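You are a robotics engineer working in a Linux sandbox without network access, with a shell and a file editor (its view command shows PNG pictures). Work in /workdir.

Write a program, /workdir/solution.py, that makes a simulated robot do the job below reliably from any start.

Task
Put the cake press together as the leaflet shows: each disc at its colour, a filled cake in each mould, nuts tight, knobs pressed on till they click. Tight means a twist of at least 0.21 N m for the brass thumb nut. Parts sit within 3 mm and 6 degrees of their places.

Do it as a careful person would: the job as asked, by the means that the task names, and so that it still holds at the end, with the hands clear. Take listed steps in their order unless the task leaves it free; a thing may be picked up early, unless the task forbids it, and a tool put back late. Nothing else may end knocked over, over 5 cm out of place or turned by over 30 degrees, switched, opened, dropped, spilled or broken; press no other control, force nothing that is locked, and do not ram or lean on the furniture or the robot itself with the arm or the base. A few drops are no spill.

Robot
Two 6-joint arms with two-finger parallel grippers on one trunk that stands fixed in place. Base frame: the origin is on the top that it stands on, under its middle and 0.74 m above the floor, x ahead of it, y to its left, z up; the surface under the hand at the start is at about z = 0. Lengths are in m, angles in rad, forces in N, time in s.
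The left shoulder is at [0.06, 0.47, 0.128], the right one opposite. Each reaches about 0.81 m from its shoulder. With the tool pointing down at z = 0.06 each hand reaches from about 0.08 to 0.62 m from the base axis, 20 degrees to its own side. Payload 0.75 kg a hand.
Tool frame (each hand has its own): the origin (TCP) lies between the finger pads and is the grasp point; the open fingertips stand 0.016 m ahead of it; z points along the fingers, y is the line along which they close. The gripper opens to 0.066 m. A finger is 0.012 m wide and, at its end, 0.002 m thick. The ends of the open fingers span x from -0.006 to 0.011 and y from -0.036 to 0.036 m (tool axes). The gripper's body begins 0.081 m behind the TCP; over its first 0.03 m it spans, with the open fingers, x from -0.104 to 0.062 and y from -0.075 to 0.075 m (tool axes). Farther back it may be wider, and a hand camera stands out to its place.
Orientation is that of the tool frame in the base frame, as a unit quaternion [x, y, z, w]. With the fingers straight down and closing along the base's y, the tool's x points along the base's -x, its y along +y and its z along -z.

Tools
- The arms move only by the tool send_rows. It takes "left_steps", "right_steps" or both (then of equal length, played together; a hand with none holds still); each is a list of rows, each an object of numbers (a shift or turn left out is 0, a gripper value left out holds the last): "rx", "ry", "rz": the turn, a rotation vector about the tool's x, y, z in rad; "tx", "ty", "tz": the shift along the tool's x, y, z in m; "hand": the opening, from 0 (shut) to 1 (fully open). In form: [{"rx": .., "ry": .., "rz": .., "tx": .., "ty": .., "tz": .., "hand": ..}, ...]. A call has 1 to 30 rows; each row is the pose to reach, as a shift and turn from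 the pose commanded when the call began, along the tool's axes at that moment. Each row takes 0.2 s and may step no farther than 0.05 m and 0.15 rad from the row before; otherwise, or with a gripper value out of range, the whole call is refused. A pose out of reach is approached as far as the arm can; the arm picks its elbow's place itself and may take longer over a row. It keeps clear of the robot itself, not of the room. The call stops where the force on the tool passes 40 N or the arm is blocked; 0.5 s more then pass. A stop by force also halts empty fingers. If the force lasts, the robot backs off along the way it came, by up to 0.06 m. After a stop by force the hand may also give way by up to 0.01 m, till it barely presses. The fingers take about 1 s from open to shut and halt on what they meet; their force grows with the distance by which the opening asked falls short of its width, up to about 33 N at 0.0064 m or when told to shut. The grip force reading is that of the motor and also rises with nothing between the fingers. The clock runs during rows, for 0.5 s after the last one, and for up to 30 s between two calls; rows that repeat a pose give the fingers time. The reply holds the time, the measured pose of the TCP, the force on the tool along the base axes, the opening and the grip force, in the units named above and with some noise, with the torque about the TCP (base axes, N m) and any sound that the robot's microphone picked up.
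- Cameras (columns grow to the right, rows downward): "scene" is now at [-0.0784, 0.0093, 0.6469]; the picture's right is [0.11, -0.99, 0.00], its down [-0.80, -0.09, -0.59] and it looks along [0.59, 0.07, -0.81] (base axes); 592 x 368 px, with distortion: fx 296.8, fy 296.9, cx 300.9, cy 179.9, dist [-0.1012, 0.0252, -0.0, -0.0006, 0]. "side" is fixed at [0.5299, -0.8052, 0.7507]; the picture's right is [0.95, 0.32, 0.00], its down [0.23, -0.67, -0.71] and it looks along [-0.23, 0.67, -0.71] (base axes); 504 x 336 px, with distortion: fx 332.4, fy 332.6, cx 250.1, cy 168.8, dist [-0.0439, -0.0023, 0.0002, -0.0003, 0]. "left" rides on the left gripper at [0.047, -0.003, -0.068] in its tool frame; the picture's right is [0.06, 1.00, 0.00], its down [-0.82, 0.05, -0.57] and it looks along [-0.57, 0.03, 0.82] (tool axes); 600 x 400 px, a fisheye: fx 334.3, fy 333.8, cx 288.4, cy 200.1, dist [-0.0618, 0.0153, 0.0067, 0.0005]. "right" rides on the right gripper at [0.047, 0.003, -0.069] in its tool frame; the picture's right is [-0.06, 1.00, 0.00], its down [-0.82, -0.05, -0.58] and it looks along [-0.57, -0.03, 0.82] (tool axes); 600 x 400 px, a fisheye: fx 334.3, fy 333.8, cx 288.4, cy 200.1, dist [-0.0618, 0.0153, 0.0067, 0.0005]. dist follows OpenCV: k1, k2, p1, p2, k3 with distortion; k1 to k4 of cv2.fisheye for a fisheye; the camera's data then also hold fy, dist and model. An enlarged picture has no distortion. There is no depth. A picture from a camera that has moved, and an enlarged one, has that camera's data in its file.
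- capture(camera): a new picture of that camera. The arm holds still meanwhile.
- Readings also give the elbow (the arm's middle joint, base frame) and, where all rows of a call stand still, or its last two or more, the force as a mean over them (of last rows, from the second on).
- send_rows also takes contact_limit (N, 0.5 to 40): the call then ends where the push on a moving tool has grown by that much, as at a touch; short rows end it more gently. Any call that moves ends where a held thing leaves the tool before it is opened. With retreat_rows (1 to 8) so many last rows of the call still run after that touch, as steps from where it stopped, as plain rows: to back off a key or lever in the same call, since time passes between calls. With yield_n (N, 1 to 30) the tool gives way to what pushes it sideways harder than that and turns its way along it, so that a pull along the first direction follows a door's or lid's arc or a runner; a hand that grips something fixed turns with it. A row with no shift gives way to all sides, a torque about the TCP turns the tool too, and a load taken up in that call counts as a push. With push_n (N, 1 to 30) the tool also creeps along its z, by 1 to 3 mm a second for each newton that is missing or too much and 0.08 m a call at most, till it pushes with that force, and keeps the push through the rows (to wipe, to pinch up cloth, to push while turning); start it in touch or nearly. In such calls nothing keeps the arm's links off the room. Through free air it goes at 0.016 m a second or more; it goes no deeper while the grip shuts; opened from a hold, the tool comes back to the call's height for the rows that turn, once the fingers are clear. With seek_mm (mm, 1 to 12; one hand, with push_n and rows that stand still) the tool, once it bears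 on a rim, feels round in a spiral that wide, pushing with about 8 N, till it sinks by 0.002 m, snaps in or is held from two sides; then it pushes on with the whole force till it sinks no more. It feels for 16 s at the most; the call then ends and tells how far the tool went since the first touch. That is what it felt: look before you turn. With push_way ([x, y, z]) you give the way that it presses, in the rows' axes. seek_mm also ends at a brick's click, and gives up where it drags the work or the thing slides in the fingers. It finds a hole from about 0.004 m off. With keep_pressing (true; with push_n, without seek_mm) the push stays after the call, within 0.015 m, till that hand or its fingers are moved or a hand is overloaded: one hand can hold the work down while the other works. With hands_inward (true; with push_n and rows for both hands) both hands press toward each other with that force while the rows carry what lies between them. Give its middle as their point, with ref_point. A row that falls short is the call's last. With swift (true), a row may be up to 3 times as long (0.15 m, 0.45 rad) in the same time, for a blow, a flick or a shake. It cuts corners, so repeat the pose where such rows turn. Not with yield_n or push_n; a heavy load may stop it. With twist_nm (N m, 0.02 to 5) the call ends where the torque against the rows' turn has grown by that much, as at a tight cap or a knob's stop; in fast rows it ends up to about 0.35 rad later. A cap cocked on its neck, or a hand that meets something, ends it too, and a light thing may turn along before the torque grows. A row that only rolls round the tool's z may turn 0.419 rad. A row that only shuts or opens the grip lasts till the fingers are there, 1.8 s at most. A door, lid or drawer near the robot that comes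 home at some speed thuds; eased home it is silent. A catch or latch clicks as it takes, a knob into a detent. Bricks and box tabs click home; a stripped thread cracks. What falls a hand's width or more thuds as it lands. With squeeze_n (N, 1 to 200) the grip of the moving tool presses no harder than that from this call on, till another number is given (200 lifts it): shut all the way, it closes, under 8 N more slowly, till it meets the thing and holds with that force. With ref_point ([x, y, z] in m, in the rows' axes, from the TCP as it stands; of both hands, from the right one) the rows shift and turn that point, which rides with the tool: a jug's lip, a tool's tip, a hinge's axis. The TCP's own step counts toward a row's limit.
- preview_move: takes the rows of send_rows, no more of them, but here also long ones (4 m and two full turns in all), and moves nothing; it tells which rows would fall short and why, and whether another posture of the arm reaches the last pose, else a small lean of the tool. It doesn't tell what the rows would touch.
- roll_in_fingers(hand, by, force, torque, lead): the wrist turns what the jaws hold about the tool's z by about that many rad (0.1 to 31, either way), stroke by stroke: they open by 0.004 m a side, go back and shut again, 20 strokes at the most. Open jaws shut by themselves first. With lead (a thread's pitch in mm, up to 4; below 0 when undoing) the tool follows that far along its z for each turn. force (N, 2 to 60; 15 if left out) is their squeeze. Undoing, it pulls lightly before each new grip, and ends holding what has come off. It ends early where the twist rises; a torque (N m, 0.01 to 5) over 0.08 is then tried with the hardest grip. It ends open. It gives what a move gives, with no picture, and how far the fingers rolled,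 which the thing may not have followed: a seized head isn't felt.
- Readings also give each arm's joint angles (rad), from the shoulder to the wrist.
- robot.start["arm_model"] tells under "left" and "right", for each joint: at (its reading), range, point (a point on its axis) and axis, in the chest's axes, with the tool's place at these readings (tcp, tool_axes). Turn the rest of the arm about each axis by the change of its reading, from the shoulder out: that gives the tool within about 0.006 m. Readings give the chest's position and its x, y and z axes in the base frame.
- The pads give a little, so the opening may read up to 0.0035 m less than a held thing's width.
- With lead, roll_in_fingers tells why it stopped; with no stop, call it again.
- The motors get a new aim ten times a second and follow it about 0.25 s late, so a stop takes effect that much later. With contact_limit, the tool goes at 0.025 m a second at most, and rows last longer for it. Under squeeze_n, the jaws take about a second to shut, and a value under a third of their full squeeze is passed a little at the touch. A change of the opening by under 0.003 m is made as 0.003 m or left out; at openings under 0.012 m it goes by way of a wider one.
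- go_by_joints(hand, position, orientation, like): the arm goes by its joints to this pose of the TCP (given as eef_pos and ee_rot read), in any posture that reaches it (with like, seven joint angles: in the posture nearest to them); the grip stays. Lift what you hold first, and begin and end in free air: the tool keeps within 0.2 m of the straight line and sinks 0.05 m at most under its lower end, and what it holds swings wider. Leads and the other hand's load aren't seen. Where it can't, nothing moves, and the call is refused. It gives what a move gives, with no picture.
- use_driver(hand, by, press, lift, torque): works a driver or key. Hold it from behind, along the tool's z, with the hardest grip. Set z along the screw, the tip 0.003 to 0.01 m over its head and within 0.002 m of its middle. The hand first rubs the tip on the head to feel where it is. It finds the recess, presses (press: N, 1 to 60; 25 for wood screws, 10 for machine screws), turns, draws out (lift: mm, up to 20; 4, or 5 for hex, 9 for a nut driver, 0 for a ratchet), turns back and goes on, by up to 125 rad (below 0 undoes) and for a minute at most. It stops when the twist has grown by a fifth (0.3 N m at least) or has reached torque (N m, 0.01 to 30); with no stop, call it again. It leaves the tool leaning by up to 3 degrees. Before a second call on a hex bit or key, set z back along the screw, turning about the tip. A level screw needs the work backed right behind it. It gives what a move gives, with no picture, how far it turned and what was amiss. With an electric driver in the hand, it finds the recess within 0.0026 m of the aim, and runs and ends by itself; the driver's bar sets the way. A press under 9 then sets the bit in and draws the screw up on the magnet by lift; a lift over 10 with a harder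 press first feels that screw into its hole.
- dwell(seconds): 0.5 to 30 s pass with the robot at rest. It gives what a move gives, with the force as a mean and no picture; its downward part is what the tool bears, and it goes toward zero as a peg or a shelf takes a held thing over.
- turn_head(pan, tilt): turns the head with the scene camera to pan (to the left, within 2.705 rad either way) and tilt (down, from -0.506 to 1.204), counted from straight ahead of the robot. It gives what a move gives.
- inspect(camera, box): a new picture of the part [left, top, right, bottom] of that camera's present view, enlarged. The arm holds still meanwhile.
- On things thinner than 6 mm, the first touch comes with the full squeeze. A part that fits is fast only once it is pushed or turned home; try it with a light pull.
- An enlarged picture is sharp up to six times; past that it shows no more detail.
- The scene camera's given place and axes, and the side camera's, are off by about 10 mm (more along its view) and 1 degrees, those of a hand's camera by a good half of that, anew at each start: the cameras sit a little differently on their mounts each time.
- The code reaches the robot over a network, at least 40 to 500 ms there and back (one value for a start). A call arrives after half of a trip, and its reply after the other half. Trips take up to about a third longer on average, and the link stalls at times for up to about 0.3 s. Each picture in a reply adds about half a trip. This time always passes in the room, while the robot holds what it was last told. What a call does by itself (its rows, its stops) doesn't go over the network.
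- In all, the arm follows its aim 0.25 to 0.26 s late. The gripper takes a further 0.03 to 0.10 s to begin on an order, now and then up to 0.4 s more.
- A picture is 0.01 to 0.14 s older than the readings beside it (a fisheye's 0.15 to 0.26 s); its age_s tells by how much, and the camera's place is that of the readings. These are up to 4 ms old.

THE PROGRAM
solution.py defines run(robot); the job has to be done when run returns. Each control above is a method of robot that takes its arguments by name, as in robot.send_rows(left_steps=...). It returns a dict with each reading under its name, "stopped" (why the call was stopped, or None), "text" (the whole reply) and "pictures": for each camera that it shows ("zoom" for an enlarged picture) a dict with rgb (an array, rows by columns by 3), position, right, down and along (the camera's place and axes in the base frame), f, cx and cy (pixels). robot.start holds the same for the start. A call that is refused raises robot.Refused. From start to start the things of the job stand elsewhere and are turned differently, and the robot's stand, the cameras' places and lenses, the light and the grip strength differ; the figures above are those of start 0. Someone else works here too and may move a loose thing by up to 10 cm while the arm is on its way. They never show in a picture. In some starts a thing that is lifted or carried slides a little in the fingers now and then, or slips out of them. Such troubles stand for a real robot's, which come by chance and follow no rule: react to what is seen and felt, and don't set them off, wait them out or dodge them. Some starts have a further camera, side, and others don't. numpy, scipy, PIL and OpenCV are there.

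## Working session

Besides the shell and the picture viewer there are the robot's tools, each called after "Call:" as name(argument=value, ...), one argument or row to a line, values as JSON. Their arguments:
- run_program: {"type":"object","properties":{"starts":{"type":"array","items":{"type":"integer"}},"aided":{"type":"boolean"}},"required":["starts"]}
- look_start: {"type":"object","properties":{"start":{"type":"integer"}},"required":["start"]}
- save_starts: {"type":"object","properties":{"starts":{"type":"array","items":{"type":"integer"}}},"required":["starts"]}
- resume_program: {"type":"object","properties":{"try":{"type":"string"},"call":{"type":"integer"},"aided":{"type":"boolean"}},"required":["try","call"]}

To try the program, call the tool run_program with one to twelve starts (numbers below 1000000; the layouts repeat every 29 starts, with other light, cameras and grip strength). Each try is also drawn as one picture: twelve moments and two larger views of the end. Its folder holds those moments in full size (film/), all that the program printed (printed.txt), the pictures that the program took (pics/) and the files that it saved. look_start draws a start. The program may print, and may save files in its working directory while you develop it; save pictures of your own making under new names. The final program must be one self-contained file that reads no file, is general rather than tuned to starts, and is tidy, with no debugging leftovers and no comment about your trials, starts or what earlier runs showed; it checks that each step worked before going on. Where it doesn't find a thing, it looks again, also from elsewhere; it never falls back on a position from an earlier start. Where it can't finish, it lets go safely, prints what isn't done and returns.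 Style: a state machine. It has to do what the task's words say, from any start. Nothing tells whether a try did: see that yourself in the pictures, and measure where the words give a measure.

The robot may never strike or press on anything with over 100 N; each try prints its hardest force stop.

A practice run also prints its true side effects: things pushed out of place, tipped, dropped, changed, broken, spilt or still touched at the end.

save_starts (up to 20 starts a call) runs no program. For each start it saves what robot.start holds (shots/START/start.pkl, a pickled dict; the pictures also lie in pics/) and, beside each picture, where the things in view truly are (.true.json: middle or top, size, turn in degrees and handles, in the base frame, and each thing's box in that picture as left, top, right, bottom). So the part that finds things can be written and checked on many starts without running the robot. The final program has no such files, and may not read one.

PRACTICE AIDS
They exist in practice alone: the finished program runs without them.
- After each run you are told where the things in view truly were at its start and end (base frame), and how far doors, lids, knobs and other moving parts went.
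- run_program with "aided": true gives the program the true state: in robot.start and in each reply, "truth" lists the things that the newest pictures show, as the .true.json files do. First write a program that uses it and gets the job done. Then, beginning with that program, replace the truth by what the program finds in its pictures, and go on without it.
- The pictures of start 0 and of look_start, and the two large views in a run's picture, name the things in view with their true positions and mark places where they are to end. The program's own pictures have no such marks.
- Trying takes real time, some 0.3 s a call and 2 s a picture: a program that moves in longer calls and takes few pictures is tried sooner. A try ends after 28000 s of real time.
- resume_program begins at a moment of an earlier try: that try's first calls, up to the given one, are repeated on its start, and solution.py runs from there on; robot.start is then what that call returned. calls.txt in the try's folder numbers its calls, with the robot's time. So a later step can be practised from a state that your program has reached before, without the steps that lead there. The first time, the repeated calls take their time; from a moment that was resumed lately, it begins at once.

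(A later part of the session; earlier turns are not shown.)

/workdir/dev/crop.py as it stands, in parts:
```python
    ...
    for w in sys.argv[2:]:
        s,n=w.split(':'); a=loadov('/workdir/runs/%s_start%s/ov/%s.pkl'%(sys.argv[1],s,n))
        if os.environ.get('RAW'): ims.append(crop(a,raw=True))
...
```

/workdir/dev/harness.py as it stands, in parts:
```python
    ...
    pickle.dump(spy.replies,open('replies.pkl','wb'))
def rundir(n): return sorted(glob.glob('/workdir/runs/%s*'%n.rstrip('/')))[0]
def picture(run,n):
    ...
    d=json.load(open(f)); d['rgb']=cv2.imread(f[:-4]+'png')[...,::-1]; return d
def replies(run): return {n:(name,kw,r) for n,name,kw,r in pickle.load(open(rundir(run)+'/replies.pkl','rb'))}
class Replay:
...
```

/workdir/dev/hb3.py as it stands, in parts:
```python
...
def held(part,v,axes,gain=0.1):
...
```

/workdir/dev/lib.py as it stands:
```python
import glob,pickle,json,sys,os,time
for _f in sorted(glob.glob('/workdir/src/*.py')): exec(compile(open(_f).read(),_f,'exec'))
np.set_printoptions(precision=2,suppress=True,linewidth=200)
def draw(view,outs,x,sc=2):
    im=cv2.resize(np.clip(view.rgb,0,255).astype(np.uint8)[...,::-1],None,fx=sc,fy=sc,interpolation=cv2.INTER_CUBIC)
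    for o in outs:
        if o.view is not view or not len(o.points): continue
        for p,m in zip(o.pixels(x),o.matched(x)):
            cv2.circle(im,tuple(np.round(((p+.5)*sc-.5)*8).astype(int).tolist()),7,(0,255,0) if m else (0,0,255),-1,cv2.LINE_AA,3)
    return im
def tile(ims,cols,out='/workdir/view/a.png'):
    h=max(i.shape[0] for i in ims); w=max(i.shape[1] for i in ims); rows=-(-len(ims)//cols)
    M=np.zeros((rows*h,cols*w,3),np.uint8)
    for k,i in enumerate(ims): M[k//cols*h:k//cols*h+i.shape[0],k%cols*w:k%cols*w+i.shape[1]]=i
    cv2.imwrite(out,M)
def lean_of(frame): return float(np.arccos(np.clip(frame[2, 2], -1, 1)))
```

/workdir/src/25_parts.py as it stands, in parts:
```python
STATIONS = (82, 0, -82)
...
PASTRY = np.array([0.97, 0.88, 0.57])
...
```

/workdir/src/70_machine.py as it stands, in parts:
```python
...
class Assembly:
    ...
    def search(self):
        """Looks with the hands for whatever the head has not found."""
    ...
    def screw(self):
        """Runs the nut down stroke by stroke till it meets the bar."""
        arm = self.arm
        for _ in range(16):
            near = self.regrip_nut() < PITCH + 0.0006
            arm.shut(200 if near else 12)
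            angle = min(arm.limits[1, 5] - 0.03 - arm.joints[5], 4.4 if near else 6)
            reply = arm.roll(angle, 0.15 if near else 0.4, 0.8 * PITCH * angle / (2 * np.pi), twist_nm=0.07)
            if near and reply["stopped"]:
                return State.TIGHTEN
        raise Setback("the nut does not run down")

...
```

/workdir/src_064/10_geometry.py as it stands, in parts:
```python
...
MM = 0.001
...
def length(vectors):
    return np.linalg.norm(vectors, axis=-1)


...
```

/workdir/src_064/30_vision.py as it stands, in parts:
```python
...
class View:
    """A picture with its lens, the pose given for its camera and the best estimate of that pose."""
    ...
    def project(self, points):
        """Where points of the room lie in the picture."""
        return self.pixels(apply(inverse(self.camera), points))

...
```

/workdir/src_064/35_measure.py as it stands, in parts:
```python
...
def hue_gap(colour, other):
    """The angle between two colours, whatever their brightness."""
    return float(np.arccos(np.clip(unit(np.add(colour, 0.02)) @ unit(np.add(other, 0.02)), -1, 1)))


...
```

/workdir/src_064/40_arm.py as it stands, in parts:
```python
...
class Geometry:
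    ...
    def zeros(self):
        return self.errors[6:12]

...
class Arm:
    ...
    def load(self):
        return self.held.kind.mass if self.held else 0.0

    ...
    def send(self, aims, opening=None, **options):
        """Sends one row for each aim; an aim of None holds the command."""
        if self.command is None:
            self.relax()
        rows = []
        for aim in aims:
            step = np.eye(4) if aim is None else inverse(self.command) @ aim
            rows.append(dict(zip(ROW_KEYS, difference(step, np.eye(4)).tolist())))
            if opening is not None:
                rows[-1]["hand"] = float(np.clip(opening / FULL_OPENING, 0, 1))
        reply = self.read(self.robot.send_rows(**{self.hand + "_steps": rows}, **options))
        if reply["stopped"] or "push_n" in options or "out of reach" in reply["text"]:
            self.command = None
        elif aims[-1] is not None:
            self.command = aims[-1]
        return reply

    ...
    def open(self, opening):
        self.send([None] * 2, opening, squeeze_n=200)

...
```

Call:
run_program(
  starts=[145,146,147,148,149,150,151,152,153,154,155,156],
)

```text
start 145: the program ran to its end; ended at 2217 s after 1129 calls; force stops 0; side effects: none; picture: runs/064_start145/film.png
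truly, at the start (base frame, m): red pattern disc middle [0.432, 0.083, 0.007], turned -97.0 degrees; tall ring mould middle [0.248, 0.365, 0.025], turned -105.0 degrees; filled cake middle [0.334, -0.429, 0.017], turned -94.0 degrees; plunger middle [0.3, -0.319, 0.057], turned 101.0 degrees; yellow pattern disc middle [0.472, 0.235, 0.007], turned 8.0 degrees; tall ring mould middle [0.452, 0.395, 0.025], turned 86.0 degrees; filled cake middle [0.409, -0.434, 0.017], turned -24.0 degrees; plunger middle [0.435, -0.232, 0.057], turned 94.0 degrees; green pattern disc middle [0.28, 0.243, 0.007], turned -75.0 degrees; tall ring mould middle [0.484, 0.315, 0.025], turned -84.0 degrees; filled cake middle [0.484, -0.44, 0.017], turned 46.0 degrees; plunger middle [0.429, -0.101, 0.057], turned -151.0 degrees; guide bar middle [0.208, -0.035, 0.006], turned -90.0 degrees; black knob middle [0.194, 0.19, 0.014], turned -74.0 degrees; black knob middle [0.121, 0.198, 0.014], turned 167.0 degrees; black knob middle [0.171, 0.265, 0.014], turned -103.0 degrees
truly, at the end (base frame, m): red pattern disc middle [0.301, 0.047, 0.023], turned 41.0 degrees; tall ring mould middle [0.301, -0.035, 0.041], turned -134.0 degrees; filled cake middle [0.301, 0.047, 0.043], turned -35.0 degrees; plunger middle [0.301, 0.048, 0.113], turned 142.0 degrees; yellow pattern disc middle [0.3, -0.036, 0.023], turned 135.0 degrees; tall ring mould middle [0.3, -0.117, 0.041], turned -5.0 degrees; filled cake middle [0.301, -0.117, 0.043], turned 31.0 degrees; plunger middle [0.302, -0.035, 0.113], turned 124.0 degrees; green pattern disc middle [0.301, -0.117, 0.023], turned -133.0 degrees; tall ring mould middle [0.301, 0.047, 0.041], turned -125.0 degrees; filled cake middle [0.3,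 -0.035, 0.043], turned 111.0 degrees; plunger middle [0.3, -0.116, 0.113], turned -131.0 degrees; guide bar middle [0.3, -0.035, 0.108], turned -90.0 degrees; black knob middle [0.3, -0.116, 0.171], turned -135.0 degrees; black knob middle [0.302, -0.035, 0.171], turned 136.0 degrees; black knob middle [0.301, 0.048, 0.171], turned -92.0 degrees
Setback in APPROACH: the mould is not where it was

start 146: the program ran to its end; ended at 2198 s after 1093 calls; force stops 0; side effects: none; picture: runs/064_start146/film.png
truly, at the start (base frame, m): red pattern disc middle [0.44, 0.087, 0.007], turned -108.0 degrees; tall ring mould middle [0.314, 0.372, 0.025], turned -97.0 degrees; filled cake middle [0.279, -0.364, 0.017], turned -85.0 degrees; plunger middle [0.428, -0.189, 0.057], turned 39.0 degrees; yellow pattern disc middle [0.459, 0.282, 0.007], turned -58.0 degrees; tall ring mould middle [0.399, 0.373, 0.025], turned 87.0 degrees; filled cake middle [0.353, -0.358, 0.017], turned -15.0 degrees; plunger middle [0.137, -0.091, 0.057], turned -99.0 degrees; green pattern disc middle [0.372, 0.281, 0.007], turned -112.0 degrees; tall ring mould middle [0.59, 0.286, 0.025], turned -105.0 degrees; filled cake middle [0.428, -0.351, 0.017], turned 55.0 degrees; plunger middle [0.539, -0.326, 0.057], turned -134.0 degrees; guide bar middle [0.208, 0.03, 0.006], turned -90.0 degrees; black knob middle [0.112, 0.168, 0.014], turned -59.0 degrees; black knob middle [0.214, 0.274, 0.014], turned -115.0 degrees; black knob middle [0.098, 0.343, 0.014], turned 29.0 degrees
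truly, at the end (base frame, m): red pattern disc middle [0.3, 0.097, 0.023], turned 30.0 degrees; tall ring mould middle [0.3, 0.097, 0.041], turned -135.0 degrees; filled cake middle [0.3, 0.016, 0.043], turned -52.0 degrees; plunger middle [0.3, 0.016, 0.113], turned 67.0 degrees; yellow pattern disc middle [0.299, 0.016, 0.023], turned -100.0 degrees; tall ring mould middle [0.3, 0.015, 0.041], turned 47.0 degrees; filled cake middle [0.301, 0.096, 0.043], turned 42.0 degrees; plunger middle [0.3, 0.097, 0.113], turned -75.0 degrees; green pattern disc middle [0.3, -0.066, 0.023], turned -166.0 degrees; tall ring mould middle [0.301, -0.066, 0.041], turned -78.0 degrees; filled cake middle [0.301, -0.066, 0.043], turned 88.0 degrees; plunger middle [0.301, -0.066, 0.113], turned -98.0 degrees; guide bar middle [0.3, 0.016, 0.108], turned -90.0 degrees; black knob middle [0.3, 0.097, 0.171], turned -20.0 degrees; black knob middle [0.3, 0.016, 0.171], turned -144.0 degrees; black knob middle [0.301, -0.066, 0.171], turned 2.0 degrees
Setback in GRASP: the fingers missed the cake

start 147: the program ran to its end; ended at 1998 s after 1044 calls; force stops 0; side effects: none; picture: runs/064_start147/film.png
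truly, at the start (base frame, m): red pattern disc middle [0.385, 0.237, 0.007], turned -86.0 degrees; tall ring mould middle [0.316, 0.391, 0.025], turned 176.0 degrees; filled cake middle [0.403, -0.272, 0.017], turned -87.0 degrees; plunger middle [0.009, -0.125, 0.057], turned 107.0 degrees; yellow pattern disc middle [0.388, 0.31, 0.007], turned 180.0 degrees; tall ring mould middle [0.472, 0.357, 0.025], turned 179.0 degrees; filled cake middle [0.478, -0.269, 0.017], turned -17.0 degrees; plunger middle [0.417, 0.116, 0.057], turned 123.0 degrees; green pattern disc middle [0.3, 0.317, 0.007], turned -84.0 degrees; tall ring mould middle [0.579, 0.461, 0.025], turned -28.0 degrees; filled cake middle [0.553, -0.265, 0.017], turned 53.0 degrees; plunger middle [0.403, -0.012, 0.057], turned -63.0 degrees; guide bar middle [0.127, 0.039, 0.006], turned -73.0 degrees; black knob middle [0.127, 0.26, 0.014], turned -76.0 degrees; black knob middle [0.215, 0.276, 0.014], turned -95.0 degrees; black knob middle [0.06, 0.345, 0.014], turned 86.0 degrees
truly, at the end (base frame, m): red pattern disc middle [0.301, 0.147, 0.023], turned -104.0 degrees; tall ring mould middle [0.301, 0.065, 0.041], turned 134.0 degrees; filled cake middle [0.301, 0.066, 0.043], turned -54.0 degrees; plunger middle [0.301, 0.065, 0.113], turned 117.0 degrees; yellow pattern disc middle [0.301, 0.066, 0.023], turned 139.0 degrees; tall ring mould middle [0.301, -0.017, 0.041], turned 141.0 degrees; filled cake middle [0.301, -0.016, 0.043], turned 12.0 degrees; plunger middle [0.301, 0.146, 0.113], turned 122.0 degrees; green pattern disc middle [0.301, -0.017, 0.023], turned 140.0 degrees; tall ring mould middle [0.301, 0.146, 0.041], turned -87.0 degrees; filled cake middle [0.3, 0.148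, 0.043], turned 114.0 degrees; plunger middle [0.301, -0.018, 0.113], turned -49.0 degrees; guide bar middle [0.3, 0.065, 0.108], turned -90.0 degrees; black knob middle [0.301, 0.146, 0.171], turned -37.0 degrees; black knob middle [0.301, 0.065, 0.171], turned -64.0 degrees; black knob middle [0.301, -0.018, 0.171], turned -123.0 degrees

start 148: the program ran to its end; ended at 2122 s after 1167 calls; force stops 0; side effects: none; picture: runs/064_start148/film.png
truly, at the start (base frame, m): red pattern disc middle [0.367, 0.238, 0.007], turned -98.0 degrees; tall ring mould middle [0.27, 0.36, 0.025], turned 88.0 degrees; filled cake middle [0.329, -0.391, 0.017], turned -100.0 degrees; plunger middle [0.12, 0.042, 0.057], turned 84.0 degrees; yellow pattern disc middle [0.398, 0.12, 0.007], turned 101.0 degrees; tall ring mould middle [0.386, 0.349, 0.025], turned -37.0 degrees; filled cake middle [0.403, -0.403, 0.017], turned -30.0 degrees; plunger middle [0.131, -0.143, 0.057], turned 51.0 degrees; green pattern disc middle [0.231, 0.243, 0.007], turned -79.0 degrees; tall ring mould middle [0.456, 0.259, 0.025], turned 93.0 degrees; filled cake middle [0.477, -0.416, 0.017], turned 40.0 degrees; plunger middle [0.445, -0.08, 0.057], turned 21.0 degrees; guide bar middle [0.208, 0.027, 0.006], turned -90.0 degrees; black knob middle [0.117, 0.135, 0.014], turned -9.0 degrees; black knob middle [0.087, 0.239, 0.014], turned 152.0 degrees; black knob middle [0.174, 0.345, 0.014], turned 65.0 degrees
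truly, at the end (base frame, m): red pattern disc middle [0.3, 0.047, 0.023], turned -119.0 degrees; tall ring mould middle [0.3, -0.117, 0.041], turned 9.0 degrees; filled cake middle [0.3, -0.117, 0.043], turned -67.0 degrees; plunger middle [0.3, 0.047, 0.113], turned 107.0 degrees; yellow pattern disc middle [0.301, -0.035, 0.023], turned 70.0 degrees; tall ring mould middle [0.3, 0.047, 0.041], turned -77.0 degrees; filled cake middle [0.3, 0.046, 0.043], turned 20.0 degrees; plunger middle [0.301, -0.035, 0.113], turned 30.0 degrees; green pattern disc middle [0.3, -0.117, 0.023], turned 83.0 degrees; tall ring mould middle [0.301, -0.035, 0.041], turned -27.0 degrees; filled cake middle [0.301, -0.035, 0.043], turned 91.0 degrees; plunger middle [0.3, -0.117, 0.113], turned -111.0 degrees; guide bar middle [0.301, -0.036, 0.108], turned -90.0 degrees; black knob middle [0.3, 0.047, 0.171], turned 20.0 degrees; black knob middle [0.301, -0.035, 0.171], turned 133.0 degrees; black knob middle [0.3, -0.117, 0.171], turned -16.0 degrees
Setback in APPROACH: the mould is not where it was

start 149: the program ran to its end; ended at 2231 s after 1024 calls; force stops 0; side effects: none; picture: runs/064_start149/film.png
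truly, at the start (base frame, m): red pattern disc middle [0.406, 0.193, 0.007], turned -88.0 degrees; tall ring mould middle [0.26, 0.318, 0.025], turned 111.0 degrees; filled cake middle [0.328, -0.425, 0.017], turned -97.0 degrees; plunger middle [0.347, -0.314, 0.057], turned -105.0 degrees; yellow pattern disc middle [0.493, 0.271, 0.007], turned -44.0 degrees; tall ring mould middle [0.373, 0.302, 0.025], turned -90.0 degrees; filled cake middle [0.402, -0.434, 0.017], turned -27.0 degrees; plunger middle [0.098, -0.295, 0.057], turned -3.0 degrees; green pattern disc middle [0.295, 0.173, 0.007], turned -105.0 degrees; tall ring mould middle [0.374, 0.424, 0.025], turned 74.0 degrees; filled cake middle [0.477, -0.442, 0.017], turned 43.0 degrees; plunger middle [0.395, -0.177, 0.057], turned -150.0 degrees; guide bar middle [0.188, -0.047, 0.006], turned 86.0 degrees; black knob middle [0.225, 0.225, 0.014], turned -110.0 degrees; black knob middle [0.123, 0.179, 0.014], turned 96.0 degrees; black knob middle [0.038, 0.295, 0.014], turned -23.0 degrees
truly, at the end (base frame, m): red pattern disc middle [0.301, 0.047, 0.023], turned 44.0 degrees; tall ring mould middle [0.301, -0.117, 0.041], turned 40.0 degrees; filled cake middle [0.301, 0.047, 0.043], turned -36.0 degrees; plunger middle [0.301, -0.117, 0.113], turned -76.0 degrees; yellow pattern disc middle [0.3, -0.035, 0.023], turned -80.0 degrees; tall ring mould middle [0.3, 0.047, 0.041], turned -120.0 degrees; filled cake middle [0.301, -0.117, 0.043], turned 25.0 degrees; plunger middle [0.301, -0.035, 0.113], turned -20.0 degrees; green pattern disc middle [0.301, -0.117, 0.023], turned -124.0 degrees; tall ring mould middle [0.3, -0.035, 0.041], turned -66.0 degrees; filled cake middle [0.3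, -0.035, 0.043], turned 110.0 degrees; plunger middle [0.3, 0.047, 0.113], turned -119.0 degrees; guide bar middle [0.299, -0.036, 0.108], turned 90.0 degrees; black knob middle [0.301, -0.117, 0.171], turned -150.0 degrees; black knob middle [0.3, 0.047, 0.171], turned 126.0 degrees; black knob middle [0.301, -0.035, 0.171], turned -30.0 degrees

start 150: the program ran to its end; ended at 2445 s after 1189 calls; force stops 0; side effects: none; picture: runs/064_start150/film.png
truly, at the start (base frame, m): red pattern disc middle [0.385, 0.217, 0.007], turned 173.0 degrees; tall ring mould middle [0.263, 0.309, 0.025], turned 121.0 degrees; filled cake middle [0.35, -0.413, 0.017], turned -87.0 degrees; plunger middle [0.095, -0.19, 0.057], turned 13.0 degrees; yellow pattern disc middle [0.469, 0.24, 0.007], turned -80.0 degrees; tall ring mould middle [0.331, 0.405, 0.025], turned 165.0 degrees; filled cake middle [0.425, -0.409, 0.017], turned -17.0 degrees; plunger middle [0.367, -0.285, 0.057], turned 107.0 degrees; green pattern disc middle [0.301, 0.217, 0.007], turned -64.0 degrees; tall ring mould middle [0.587, 0.261, 0.025], turned -142.0 degrees; filled cake middle [0.499, -0.405, 0.017], turned 53.0 degrees; plunger middle [0.417, -0.063, 0.057], turned 83.0 degrees; guide bar middle [0.196, -0.035, 0.006], turned -92.0 degrees; black knob middle [0.128, 0.156, 0.014], turned 171.0 degrees; black knob middle [0.14, 0.084, 0.014], turned 18.0 degrees; black knob middle [0.098, 0.225, 0.014], turned 165.0 degrees
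truly, at the end (base frame, m): red pattern disc middle [0.3, 0.047, 0.023], turned 161.0 degrees; tall ring mould middle [0.3, 0.048, 0.041], turned 101.0 degrees; filled cake middle [0.3, -0.035, 0.043], turned -18.0 degrees; plunger middle [0.3, -0.116, 0.113], turned -9.0 degrees; yellow pattern disc middle [0.299, -0.035, 0.023], turned -106.0 degrees; tall ring mould middle [0.299, -0.036, 0.041], turned -105.0 degrees; plunger middle [0.299, -0.035, 0.113], turned 131.0 degrees; green pattern disc middle [0.3, -0.117, 0.023], turned -126.0 degrees; tall ring mould middle [0.3, -0.117, 0.041], turned 7.0 degrees; plunger middle [0.3, 0.047, 0.113], turned 107.0 degrees; guide bar middle [0.3, -0.036, 0.108], turned -90.0 degrees; black knob middle [0.3, -0.116, 0.171], turned 126.0 degrees; black knob middle [0.3, 0.047, 0.171], turned 46.0 degrees; black knob middle [0.299, -0.035, 0.171], turned 133.0 degrees; brass thumb nut middle [0.3, 0.103, 0.123], turned -167.0 degrees; brass thumb nut middle [0.3, -0.173, 0.123], turned -29.0 degrees

start 151: the program ran to its end; ended at 2078 s after 1145 calls; force stops 0; side effects: none; picture: runs/064_start151/film.png
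truly, at the start (base frame, m): red pattern disc middle [0.384, 0.263, 0.007], turned -73.0 degrees; tall ring mould middle [0.257, 0.416, 0.025], turned -167.0 degrees; filled cake middle [0.245, -0.415, 0.017], turned -100.0 degrees; plunger middle [0.285, -0.272, 0.057], turned -168.0 degrees; yellow pattern disc middle [0.445, 0.042, 0.007], turned 171.0 degrees; tall ring mould middle [0.385, 0.349, 0.025], turned -94.0 degrees; filled cake middle [0.319, -0.429, 0.017], turned -30.0 degrees; plunger middle [0.397, -0.247, 0.057], turned -56.0 degrees; green pattern disc middle [0.259, 0.267, 0.007], turned 93.0 degrees; tall ring mould middle [0.392, 0.451, 0.025], turned 168.0 degrees; filled cake middle [0.393, -0.442, 0.017], turned 40.0 degrees; plunger middle [0.536, -0.334, 0.057], turned -53.0 degrees; guide bar middle [0.139, -0.041, 0.006], turned 101.0 degrees; black knob middle [0.233, 0.198, 0.014], turned 57.0 degrees; black knob middle [0.06, 0.154, 0.014], turned 13.0 degrees; black knob middle [0.141, 0.246, 0.014], turned -7.0 degrees
truly, at the end (base frame, m): red pattern disc middle [0.3, 0.048, 0.023], turned -84.0 degrees; tall ring mould middle [0.3, -0.116, 0.041], turned 135.0 degrees; filled cake middle [0.301, -0.035, 0.043], turned -60.0 degrees; plunger middle [0.299, 0.047, 0.113], turned -138.0 degrees; yellow pattern disc middle [0.3, -0.035, 0.023], turned 160.0 degrees; tall ring mould middle [0.3, 0.047, 0.041], turned -136.0 degrees; filled cake middle [0.3, 0.049, 0.043], turned 18.0 degrees; plunger middle [0.3, -0.035, 0.113], turned -26.0 degrees; green pattern disc middle [0.301, -0.117, 0.023], turned 52.0 degrees; tall ring mould middle [0.301, -0.035, 0.041], turned -41.0 degrees; filled cake middle [0.3, -0.117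, 0.043], turned 89.0 degrees; plunger middle [0.299, -0.116, 0.113], turned -14.0 degrees; guide bar middle [0.3, -0.036, 0.108], turned 90.0 degrees; black knob middle [0.299, -0.116, 0.171], turned 17.0 degrees; black knob middle [0.3, -0.035, 0.171], turned -8.0 degrees; black knob middle [0.299, 0.047, 0.171], turned 11.0 degrees

start 152: the program ran to its end; ended at 2459 s after 1105 calls; force stops 0; side effects: none; picture: runs/064_start152/film.png
truly, at the start (base frame, m): red pattern disc middle [0.42, 0.161, 0.007], turned -82.0 degrees; tall ring mould middle [0.221, 0.359, 0.025], turned 50.0 degrees; filled cake middle [0.259, -0.338, 0.017], turned -98.0 degrees; plunger middle [0.149, -0.215, 0.057], turned 6.0 degrees; yellow pattern disc middle [0.371, 0.249, 0.007], turned -110.0 degrees; tall ring mould middle [0.225, 0.466, 0.025], turned -52.0 degrees; filled cake middle [0.333, -0.348, 0.017], turned -28.0 degrees; plunger middle [0.375, -0.185, 0.057], turned -31.0 degrees; green pattern disc middle [0.28, 0.27, 0.007], turned 75.0 degrees; tall ring mould middle [0.346, 0.376, 0.025], turned -64.0 degrees; filled cake middle [0.408, -0.359, 0.017], turned 42.0 degrees; plunger middle [0.376, 0.025, 0.057], turned 179.0 degrees; guide bar middle [0.125, 0.063, 0.006], turned -100.0 degrees; black knob middle [0.186, 0.257, 0.014], turned 99.0 degrees; black knob middle [0.129, 0.29, 0.014], turned -92.0 degrees; black knob middle [0.005, 0.245, 0.014], turned 14.0 degrees
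truly, at the end (base frame, m): red pattern disc middle [0.251, 0.097, 0.023], turned 50.0 degrees; tall ring mould middle [0.251, -0.067, 0.041], turned 18.0 degrees; filled cake middle [0.251, 0.014, 0.043], turned -60.0 degrees; plunger middle [0.251, 0.014, 0.113], turned 0.0 degrees; yellow pattern disc middle [0.25, 0.014, 0.023], turned -144.0 degrees; tall ring mould middle [0.25, 0.096, 0.041], turned -114.0 degrees; filled cake middle [0.252, -0.066, 0.043], turned 19.0 degrees; plunger middle [0.251, -0.067, 0.113], turned -12.0 degrees; green pattern disc middle [0.251, -0.067, 0.023], turned 55.0 degrees; tall ring mould middle [0.251, 0.014, 0.041], turned -115.0 degrees; filled cake middle [0.251, 0.096, 0.043], turned 102.0 degrees; plunger middle [0.249, 0.095, 0.113], turned 178.0 degrees; guide bar middle [0.25, 0.014, 0.108], turned -90.0 degrees; black knob middle [0.251, -0.067, 0.171], turned 49.0 degrees; black knob middle [0.249, 0.095, 0.171], turned -42.0 degrees; black knob middle [0.251, 0.014, 0.171], turned 106.0 degrees
Setback in CARRY: the left arm was stopped: stopped in row 8 (left hand): the held thing left the tool; the commanded pose is now the measured one

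start 153: the program ran to its end; ended at 2114 s after 1172 calls; force stops 0; side effects: none; picture: runs/064_start153/film.png
truly, at the start (base frame, m): red pattern disc middle [0.319, 0.132, 0.007], turned -167.0 degrees; tall ring mould middle [0.308, 0.271, 0.025], turned -81.0 degrees; filled cake middle [0.291, -0.516, 0.017], turned -70.0 degrees; plunger middle [0.366, -0.193, 0.057], turned -22.0 degrees; yellow pattern disc middle [0.433, 0.174, 0.007], turned 123.0 degrees; tall ring mould middle [0.303, 0.359, 0.025], turned -177.0 degrees; filled cake middle [0.361, -0.49, 0.017], turned 0.0 degrees; plunger middle [0.21, -0.343, 0.057], turned -74.0 degrees; green pattern disc middle [0.221, 0.205, 0.007], turned -116.0 degrees; tall ring mould middle [0.467, 0.295, 0.025], turned -83.0 degrees; filled cake middle [0.431, -0.464, 0.017], turned 70.0 degrees; plunger middle [0.363, -0.09, 0.057], turned 152.0 degrees; guide bar middle [0.145, -0.099, 0.006], turned -96.0 degrees; black knob middle [0.106, 0.154, 0.014], turned 50.0 degrees; black knob middle [0.115, 0.232, 0.014], turned 18.0 degrees; black knob middle [0.189, 0.282, 0.014], turned -79.0 degrees
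truly, at the end (base frame, m): red pattern disc middle [0.251, -0.003, 0.023], turned -29.0 degrees; tall ring mould middle [0.251, -0.166, 0.041], turned -57.0 degrees; filled cake middle [0.25, -0.085, 0.043], turned 8.0 degrees; plunger middle [0.251, -0.166, 0.113], turned -9.0 degrees; yellow pattern disc middle [0.25, -0.084, 0.023], turned -67.0 degrees; tall ring mould middle [0.251, -0.084, 0.041], turned 132.0 degrees; filled cake middle [0.25, -0.166, 0.043], turned 62.0 degrees; plunger middle [0.25, -0.002, 0.113], turned -43.0 degrees; green pattern disc middle [0.25, -0.166, 0.023], turned 124.0 degrees; tall ring mould middle [0.25, -0.002, 0.041], turned -122.0 degrees; filled cake middle [0.251, -0.003, 0.043], turned 135.0 degrees; plunger middle [0.252, -0.084, 0.113], turned 163.0 degrees; guide bar middle [0.251, -0.085, 0.108], turned -90.0 degrees; black knob middle [0.25, -0.002, 0.171], turned 109.0 degrees; black knob middle [0.252, -0.084, 0.171], turned -29.0 degrees; black knob middle [0.251, -0.166, 0.171], turned -109.0 degrees
Setback in APPROACH: the disc is not where it was
Setback in CARRY: the right arm was stopped: stopped in row 7 (right hand): the held thing left the tool; the commanded pose is now the measured one

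start 154: the program ran to its end; ended at 1954 s after 1034 calls; force stops 0; side effects: none; picture: runs/064_start154/film.png
truly, at the start (base frame, m): red pattern disc middle [0.437, 0.253, 0.007], turned -20.0 degrees; tall ring mould middle [0.288, 0.403, 0.025], turned 11.0 degrees; filled cake middle [0.237, -0.349, 0.017], turned -99.0 degrees; plunger middle [0.151, 0.045, 0.057], turned -93.0 degrees; yellow pattern disc middle [0.52, 0.303, 0.007], turned -67.0 degrees; tall ring mould middle [0.406, 0.337, 0.025], turned -92.0 degrees; filled cake middle [0.311, -0.362, 0.017], turned -29.0 degrees; plunger middle [0.445, -0.226, 0.057], turned -93.0 degrees; green pattern disc middle [0.322, 0.254, 0.007], turned -40.0 degrees; tall ring mould middle [0.416, 0.455, 0.025], turned -64.0 degrees; filled cake middle [0.385, -0.374, 0.017], turned 41.0 degrees; plunger middle [0.498, -0.307, 0.057], turned -77.0 degrees; guide bar middle [0.425, 0.011, 0.006], turned -78.0 degrees; black knob middle [0.167, 0.211, 0.014], turned -102.0 degrees; black knob middle [0.089, 0.25, 0.014], turned 114.0 degrees; black knob middle [0.168, 0.36, 0.014], turned -98.0 degrees
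truly, at the end (base frame, m): red pattern disc middle [0.3, 0.097, 0.023], turned -41.0 degrees; tall ring mould middle [0.301, -0.067, 0.041], turned -38.0 degrees; filled cake middle [0.301, 0.013, 0.043], turned -83.0 degrees; plunger middle [0.3, 0.097, 0.113], turned -74.0 degrees; yellow pattern disc middle [0.3, 0.015, 0.023], turned -113.0 degrees; tall ring mould middle [0.3, 0.096, 0.041], turned -132.0 degrees; filled cake middle [0.3, -0.067, 0.043], turned 3.0 degrees; plunger middle [0.3, -0.067, 0.113], turned -63.0 degrees; green pattern disc middle [0.3, -0.067, 0.023], turned 127.0 degrees; tall ring mould middle [0.3, 0.014, 0.041], turned -126.0 degrees; filled cake middle [0.299, 0.097, 0.043], turned 90.0 degrees; plunger middle [0.299, 0.014, 0.113], turned 82.0 degrees; guide bar middle [0.3, 0.014, 0.108], turned -90.0 degrees; black knob middle [0.299, 0.014, 0.171], turned 169.0 degrees; black knob middle [0.3, 0.097, 0.171], turned 152.0 degrees; black knob middle [0.3, -0.067, 0.171], turned -168.0 degrees
Setback in APPROACH: the disc is not where it was

start 155: the program ran to its end; ended at 2236 s after 1103 calls; force stops 0; side effects: none; picture: runs/064_start155/film.png
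truly, at the start (base frame, m): red pattern disc middle [0.438, 0.227, 0.007], turned -75.0 degrees; tall ring mould middle [0.379, 0.392, 0.025], turned -77.0 degrees; filled cake middle [0.362, -0.289, 0.017], turned -107.0 degrees; plunger middle [0.248, -0.227, 0.057], turned 160.0 degrees; yellow pattern disc middle [0.478, 0.348, 0.007], turned -93.0 degrees; tall ring mould middle [0.334, 0.551, 0.025], turned 75.0 degrees; filled cake middle [0.434, -0.311, 0.017], turned -37.0 degrees; plunger middle [0.385, -0.122, 0.057], turned 112.0 degrees; green pattern disc middle [0.215, 0.384, 0.007], turned -4.0 degrees; tall ring mould middle [0.495, 0.487, 0.025], turned 16.0 degrees; filled cake middle [0.506, -0.333, 0.017], turned 33.0 degrees; plunger middle [0.462, 0.024, 0.057], turned 96.0 degrees; guide bar middle [0.196, 0.084, 0.006], turned -92.0 degrees; black knob middle [0.026, 0.172, 0.014], turned 167.0 degrees; black knob middle [0.147, 0.329, 0.014], turned -20.0 degrees; black knob middle [0.259, 0.456, 0.014], turned 138.0 degrees
truly, at the end (base frame, m): red pattern disc middle [0.3, 0.147, 0.023], turned -91.0 degrees; tall ring mould middle [0.3, -0.017, 0.041], turned -127.0 degrees; plunger middle [0.3, 0.064, 0.113], turned -150.0 degrees; yellow pattern disc middle [0.301, 0.065, 0.023], turned -133.0 degrees; tall ring mould middle [0.3, 0.064, 0.041], turned -5.0 degrees; filled cake middle [0.301, -0.017, 0.043], turned 2.0 degrees; plunger middle [0.3, 0.145, 0.113], turned 172.0 degrees; green pattern disc middle [0.3, -0.018, 0.023], turned -36.0 degrees; tall ring mould middle [0.3, 0.146, 0.041], turned -44.0 degrees; filled cake middle [0.3, 0.147, 0.043], turned 90.0 degrees; plunger middle [0.3, -0.016, 0.113], turned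 45.0 degrees; guide bar middle [0.301, 0.065, 0.108], turned -90.0 degrees; black knob middle [0.3, 0.064, 0.171], turned -143.0 degrees; black knob middle [0.3, -0.016, 0.171], turned -171.0 degrees; black knob middle [0.3, 0.145, 0.171], turned 118.0 degrees; brass thumb nut middle [0.3, 0.203, 0.123], turned -18.0 degrees

start 156: the program ran to its end; ended at 2083 s after 1005 calls; force stops 0; side effects: none; picture: runs/064_start156/film.png
truly, at the start (base frame, m): red pattern disc middle [0.318, 0.236, 0.007], turned -87.0 degrees; tall ring mould middle [0.254, 0.394, 0.025], turned -94.0 degrees; filled cake middle [0.227, -0.371, 0.017], turned -111.0 degrees; plunger middle [-0.008, -0.347, 0.057], turned -54.0 degrees; yellow pattern disc middle [0.386, 0.056, 0.007], turned -3.0 degrees; tall ring mould middle [0.342, 0.321, 0.025], turned -93.0 degrees; filled cake middle [0.297, -0.398, 0.017], turned -41.0 degrees; plunger middle [0.381, -0.082, 0.057], turned -126.0 degrees; green pattern disc middle [0.2, 0.21, 0.007], turned -149.0 degrees; tall ring mould middle [0.467, 0.22, 0.025], turned -103.0 degrees; filled cake middle [0.367, -0.425, 0.017], turned 29.0 degrees; plunger middle [0.322, -0.252, 0.057], turned 74.0 degrees; guide bar middle [0.158, -0.035, 0.006], turned -90.0 degrees; black knob middle [0.1, 0.091, 0.014], turned -76.0 degrees; black knob middle [0.067, 0.318, 0.014], turned 123.0 degrees; black knob middle [0.185, 0.391, 0.014], turned -99.0 degrees
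truly, at the end (base frame, m): red pattern disc middle [0.251, 0.047, 0.023], turned -89.0 degrees; tall ring mould middle [0.251, 0.046, 0.041], turned -134.0 degrees; filled cake middle [0.252, 0.046, 0.043], turned -80.0 degrees; plunger middle [0.251, -0.036, 0.113], turned -102.0 degrees; yellow pattern disc middle [0.251, -0.035, 0.023], turned -29.0 degrees; tall ring mould middle [0.251, -0.035, 0.041], turned -134.0 degrees; filled cake middle [0.251, -0.116, 0.043], turned -3.0 degrees; plunger middle [0.251, 0.046, 0.113], turned -105.0 degrees; green pattern disc middle [0.251, -0.116, 0.023], turned -157.0 degrees; tall ring mould middle [0.251, -0.116, 0.041], turned -64.0 degrees; filled cake middle [0.25, -0.035, 0.043], turned 76.0 degrees; plunger middle [0.251, -0.116, 0.113], turned 95.0 degrees; guide bar middle [0.25, -0.034, 0.108], turned -90.0 degrees; black knob middle [0.251, 0.046, 0.171], turned -16.0 degrees; black knob middle [0.251, -0.036, 0.171], turned -67.0 degrees; black knob middle [0.251, -0.116, 0.171], turned 164.0 degrees
```

```bash
cd /workdir; cp solution.py dev/solution_064.py; ls runs/064_start150 runs/064_start150/film; ls runs/064_start150/pics | wc -l; du -sh runs/064*|head -3
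```

```text
runs/064_start150:
calls.txt
film
film.png
pics
printed.txt
solution.py

runs/064_start150/film:
00_0s.png
01_71s.png
02_126s.png
03_229s.png
04_364s.png
05_570s.png
06_824s.png
07_1019s.png
08_1254s.png
09_1628s.png
10_2009s.png
11_2445s.png
496
85M	runs/064_start145
76M	runs/064_start146
79M	runs/064_start147
```

View /workdir/runs/064_start150/film.png

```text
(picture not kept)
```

```bash
cd /workdir/dev; sed -n 1,75p ../src/30_vision.py; cat ../runs/064_start150/pics/$(ls ../runs/064_start150/pics | grep 'left.json' | sed -n 60p); ls ../runs/064_start150/pics | grep png | tail -30 | tr '\n' ' '; wc -l ../runs/064_start150/calls.txt
```

```text
# ---------------------------------------------------------------------------
# Pictures, and fitting shapes to the edges in them
# ---------------------------------------------------------------------------

class View:
    """A picture with its lens, the pose given for its camera and the best estimate of that pose."""

    def __init__(self, picture, blur=0.7):
        self.rgb = cv2.GaussianBlur(np.asarray(picture["rgb"], np.float32), (0, 0), blur)
        self.size = np.array(self.rgb.shape[1::-1])
        self.focal = np.array([picture["f"], picture.get("fy", picture["f"])])
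        self.centre = np.array([picture["cx"], picture["cy"]])
        self.model = picture.get("model")
        self.dist = np.array(picture.get("dist", np.zeros(5)), float)
        axes = np.array([picture["right"], picture["down"], picture["along"]]).T
        self.given = pose(Rotation.from_matrix(axes).as_matrix(), picture["position"])
        self.camera = self.given
        self.blocked = np.zeros(self.rgb.shape[:2], bool)   # covered by the robot
        self.changed = np.zeros(self.rgb.shape[:2], bool)   # not as at the start, for no known reason
        self._directions = {}

    @cached_property
    def gain(self):
        """The factors that give the table's wood its known colour."""
        colours = self.rgb[~self.blocked][::17]
        warm = colours[colours[:, 0] > 1.2 * colours[:, 2] + 10]
        return WOOD / np.median(warm if len(warm) else colours, 0)

    def pixels(self, points):
        """Where points of the camera's frame lie in the picture."""
        x, y, z = np.moveaxis(points, -1, 0)
        k = self.dist
        if self.model == "fisheye":
            radius = np.maximum(np.hypot(x, y), 1e-12)
            angle = np.minimum(np.arctan2(radius, z), 1.5)
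            scale = angle * np.polyval([k[3], k[2], k[1], k[0], 1], angle ** 2) / radius
            x, y = x * scale, y * scale
        else:
            x, y = x / np.maximum(z, 1e-3), y / np.maximum(z, 1e-3)
            if self.model:
                square = np.minimum(x * x + y * y, 4.0)
                scale = np.polyval([k[4], k[1], k[0], 1], square)
                x, y = (x * scale + 2 * k[2] * x * y + k[3] * (square + 2 * x * x),
                        y * scale + 2 * k[3] * x * y + k[2] * (square + 2 * y * y))
        return np.stack([x, y], -1) * self.focal + self.centre

    def project(self, points):
        """Where points of the room lie in the picture."""
        return self.pixels(apply(inverse(self.camera), points))

    def rays(self, pixels):
        """The directions, in the camera's frame, in which pixels look."""
        flat = (np.asarray(pixels, float).reshape(-1, 2) - self.centre) / self.focal
        if self.model == "fisheye":
            radius = angle = length(flat)
            for _ in range(8):
                angle = radius / np.polyval([*self.dist[::-1], 1], angle ** 2)
            return np.c_[unit(flat) * np.sin(angle)[:, None], np.cos(angle)]
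        if self.model:
            flat = cv2.undistortPointsIter(flat[:, None], np.eye(3), self.dist, None, None,
                                           (cv2.TERM_CRITERIA_COUNT, 30, 0))[:, 0]
        return unit(np.c_[flat, np.ones(len(flat))])

    def on_level(self, pixels, height):
        """The points of the room at that height which the pixels show."""
        rays, eye = self.rays(pixels) @ self.camera[:3, :3].T, self.camera[:3, 3]
        return eye + rays * (height - eye[2]) / rays[:, 2:]

    def shows(self, pixels, border=3):
        """Which pixels are in the picture and not covered by the robot."""
        inside = ((pixels > border) & (pixels < self.size - 1 - border)).all(-1)
        spots = np.clip(np.round(pixels), 0, self.size - 1).astype(int)
        return inside & ~self.blocked[spots[..., 1], spots[..., 0]]

    def close_to(self, point):
{"position": [0.2867, 0.4131, 0.1402], "right": [0.1761, 0.9844, 0.0023], "down": [0.8054, -0.1454, 0.5746], "along": [0.5659, -0.0993, -0.8185], "f": 334.3, "cx": 288.4, "cy": 200.1, "fy": 333.8, "dist": [-0.0618, 0.0153, 0.0067, 0.0005], "model": "fisheye", "age_s": 0.207}795_left.png 800_left.png 807_left.png 813_left.png 819_left.png 825_left.png 838_left.png 846_right.png 848_right.png 853_right.png 856_right.png 860_right.png 863_right.png 865_right.png 871_right.png 879_right.png 887_right.png 892_right.png 899_right.png 905_right.png 912_right.png 919_right.png 952_right.png 960_left.png 962_left.png 981_left.png 984_left.png 988_left.png 991_left.png 997_left.png 1189 ../runs/064_start150/calls.txt
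```

```bash
cd /workdir/dev; cat > cakes.py <<'E'
"""cakes.py RUN start:x,y ...: last hand picture of each cake in its mould (self-contained runs)"""
from lib import *
import re
ims=[]
for a in sys.argv[2:]:
    s,xy=a.split(':'); px,py=[float(v)*MM for v in xy.split(',')]; d='/workdir/runs/%s_start%s'%(sys.argv[1],s)
    fs=sorted([f for f in glob.glob(d+'/pics/*.json') if re.search(r'\d+_(left|right).json',f)],key=lambda f:int(os.path.basename(f).split('_')[0]))
    got={}
    for f in fs:
        j=json.load(open(f)); e=np.array(j['position'])
        for i,y in enumerate(STATIONS):
            c=np.array([px,py+y*MM,0.056]); w=c-e
            if not(0.10<-w[2]<0.175 and length(w[:2])<0.085): continue
            j['rgb']=cv2.imread(f[:-4]+'png')[...,::-1]; v=View(j); p=v.project(c)
            if not(abs(p[0]-288)<60 and 90<p[1]<330): continue
            x,yy=np.int32(p); patch=v.rgb[yy-12:yy+12,x-12:x+12].reshape(-1,3); col=np.median(patch,0)*v.gain
            if hue_gap(col,PASTRY)<0.09 and col.max()>0.3:
                im=np.pad(j['rgb'],((100,100),(100,100),(0,0)))[yy:yy+200,x:x+200][...,::-1].copy()
                cv2.putText(im,'%s %d #%s'%(s,i,os.path.basename(f).split('_')[0]),(3,14),0,.45,(0,255,255),1); got[i]=im
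    ims+=[got.get(i,np.zeros((200,200,3),np.uint8)) for i in range(3)]
tile(ims,6)
E
python cakes.py 064 145:300,-35 146:300,15 147:300,65 148:300,-35 149:300,-35 150:300,-35 151:300,-35 152:250,15 153:250,-85 154:300,15 155:300,65 156:250,-35
```

```text
(no output)
```

View /workdir/view/a.png

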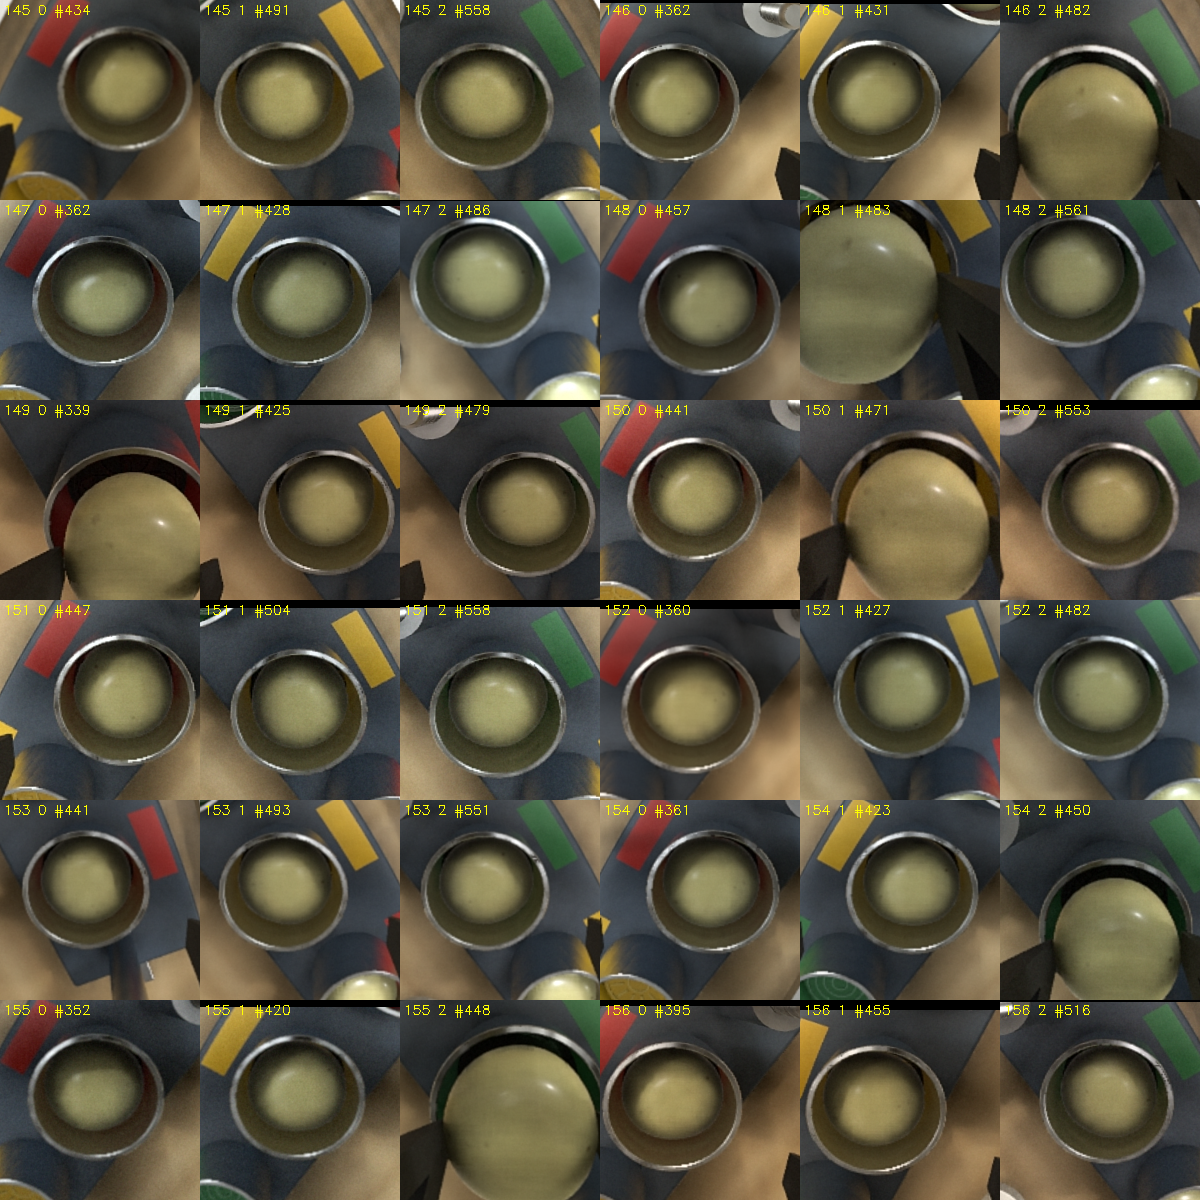

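```bash
cd /workdir/dev; sed -i 's/0.10<-w\[2\]<0.175 and length(w\[:2\])<0.085/0.125<-w[2]<0.175 and length(w[:2])<0.1/; s/abs(p\[0\]-288)<60 and 90<p\[1\]<330/abs(p[0]-288)<90 and 60<p[1]<360/; s/hue_gap(col,PASTRY)<0.09 and col.max()>0.3/hue_gap(col,PASTRY)<0.12 and col.max()>0.2 and col[2]<0.72*col[1]/' cakes.py; python cakes.py 064 146:300,15 148:300,-35 149:300,-35 150:300,-35 154:300,15 155:300,65
```

```text
(no output)
```

View /workdir/view/a.png

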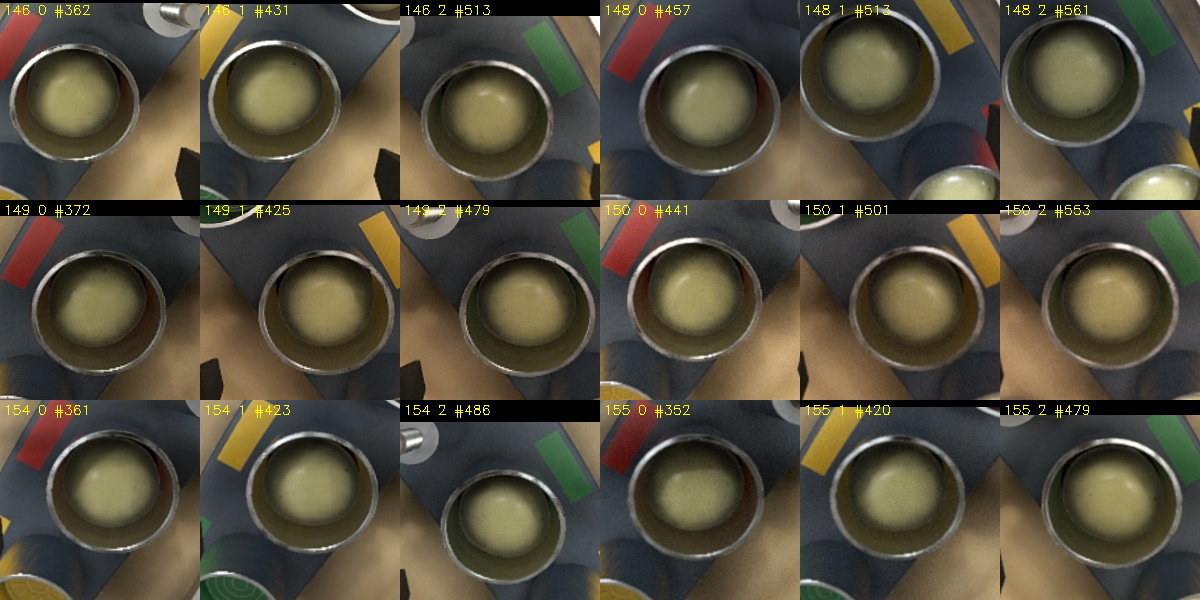

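```bash
cd /workdir/dev; cat > fr.py <<'E'
from harness import *
for d in sorted(sum([glob.glob('/workdir/runs/%s*'%a) for a in sys.argv[1:]],[])):
    if not os.path.exists(d+'/replies.pkl'): continue
    R=replies(d.split('/')[-1]); free={'left':[],'right':[]}; held={'left':[],'right':[]}
    for n,(name,kw,r) in R.items():
        for h in free:
            st=kw.get(h+'_steps')
            if name=='send_rows' and st and len(st)>8 and kw.get('swift') and max(abs(s['tx'])+abs(s['ty']) for s in st)<0.006 and abs(st[0]['rz'])>0.1:
                (held if 'twist_nm' in kw else free)[h].append(r[h+'_moment'][2])
    print(d.split('/')[-1],*['%s free %d: %.3f+-%.3f  screwing %s'%(h,len(free[h]),np.mean(free[h]),np.std(free[h]),np.round(np.median(held[h]),3)) for h in free if free[h] and held[h]],sep=' | ')
E
python fr.py 037 030
```

```text
030_start11
030_start12
030_start14 | left free 7: -0.003+-0.025  screwing 0.07 | right free 7: -0.009+-0.020  screwing 0.06
030_start16 | left free 5: -0.016+-0.021  screwing 0.04 | right free 10: -0.015+-0.040  screwing 0.06
030_start18 | left free 7: -0.010+-0.027  screwing 0.04 | right free 7: -0.000+-0.032  screwing 0.02
030_start2
030_start21
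030_start28
030_start5 | left free 7: -0.017+-0.023  screwing 0.05 | right free 7: -0.027+-0.016  screwing 0.01
030_start6 | left free 7: -0.013+-0.021  screwing 0.05 | right free 7: -0.001+-0.028  screwing 0.02
030_start7 | left free 7: -0.014+-0.025  screwing 0.0 | right free 7: 0.017+-0.028  screwing 0.07
030_start8 | left free 7: -0.039+-0.024  screwing 0.02 | right free 7: 0.001+-0.012  screwing 0.04
037_start11 | left free 7: 0.017+-0.018  screwing 0.04 | right free 7: 0.011+-0.035  screwing 0.07
037_start15 | left free 7: -0.001+-0.026  screwing 0.02
037_start17
037_start20 | left free 7: -0.021+-0.027  screwing 0.04 | right free 7: -0.003+-0.019  screwing 0.07
037_start22
037_start23
037_start25 | left free 7: 0.004+-0.018  screwing 0.04 | right free 7: -0.017+-0.029  screwing 0.06
037_start26 | left free 7: 0.003+-0.026  screwing 0.02 | right free 7: -0.039+-0.025  screwing 0.05
037_start27 | left free 7: -0.006+-0.017  screwing 0.06
037_start28 | left free 7: -0.023+-0.018  screwing 0.04 | right free 7: -0.024+-0.033  screwing 0.04
```

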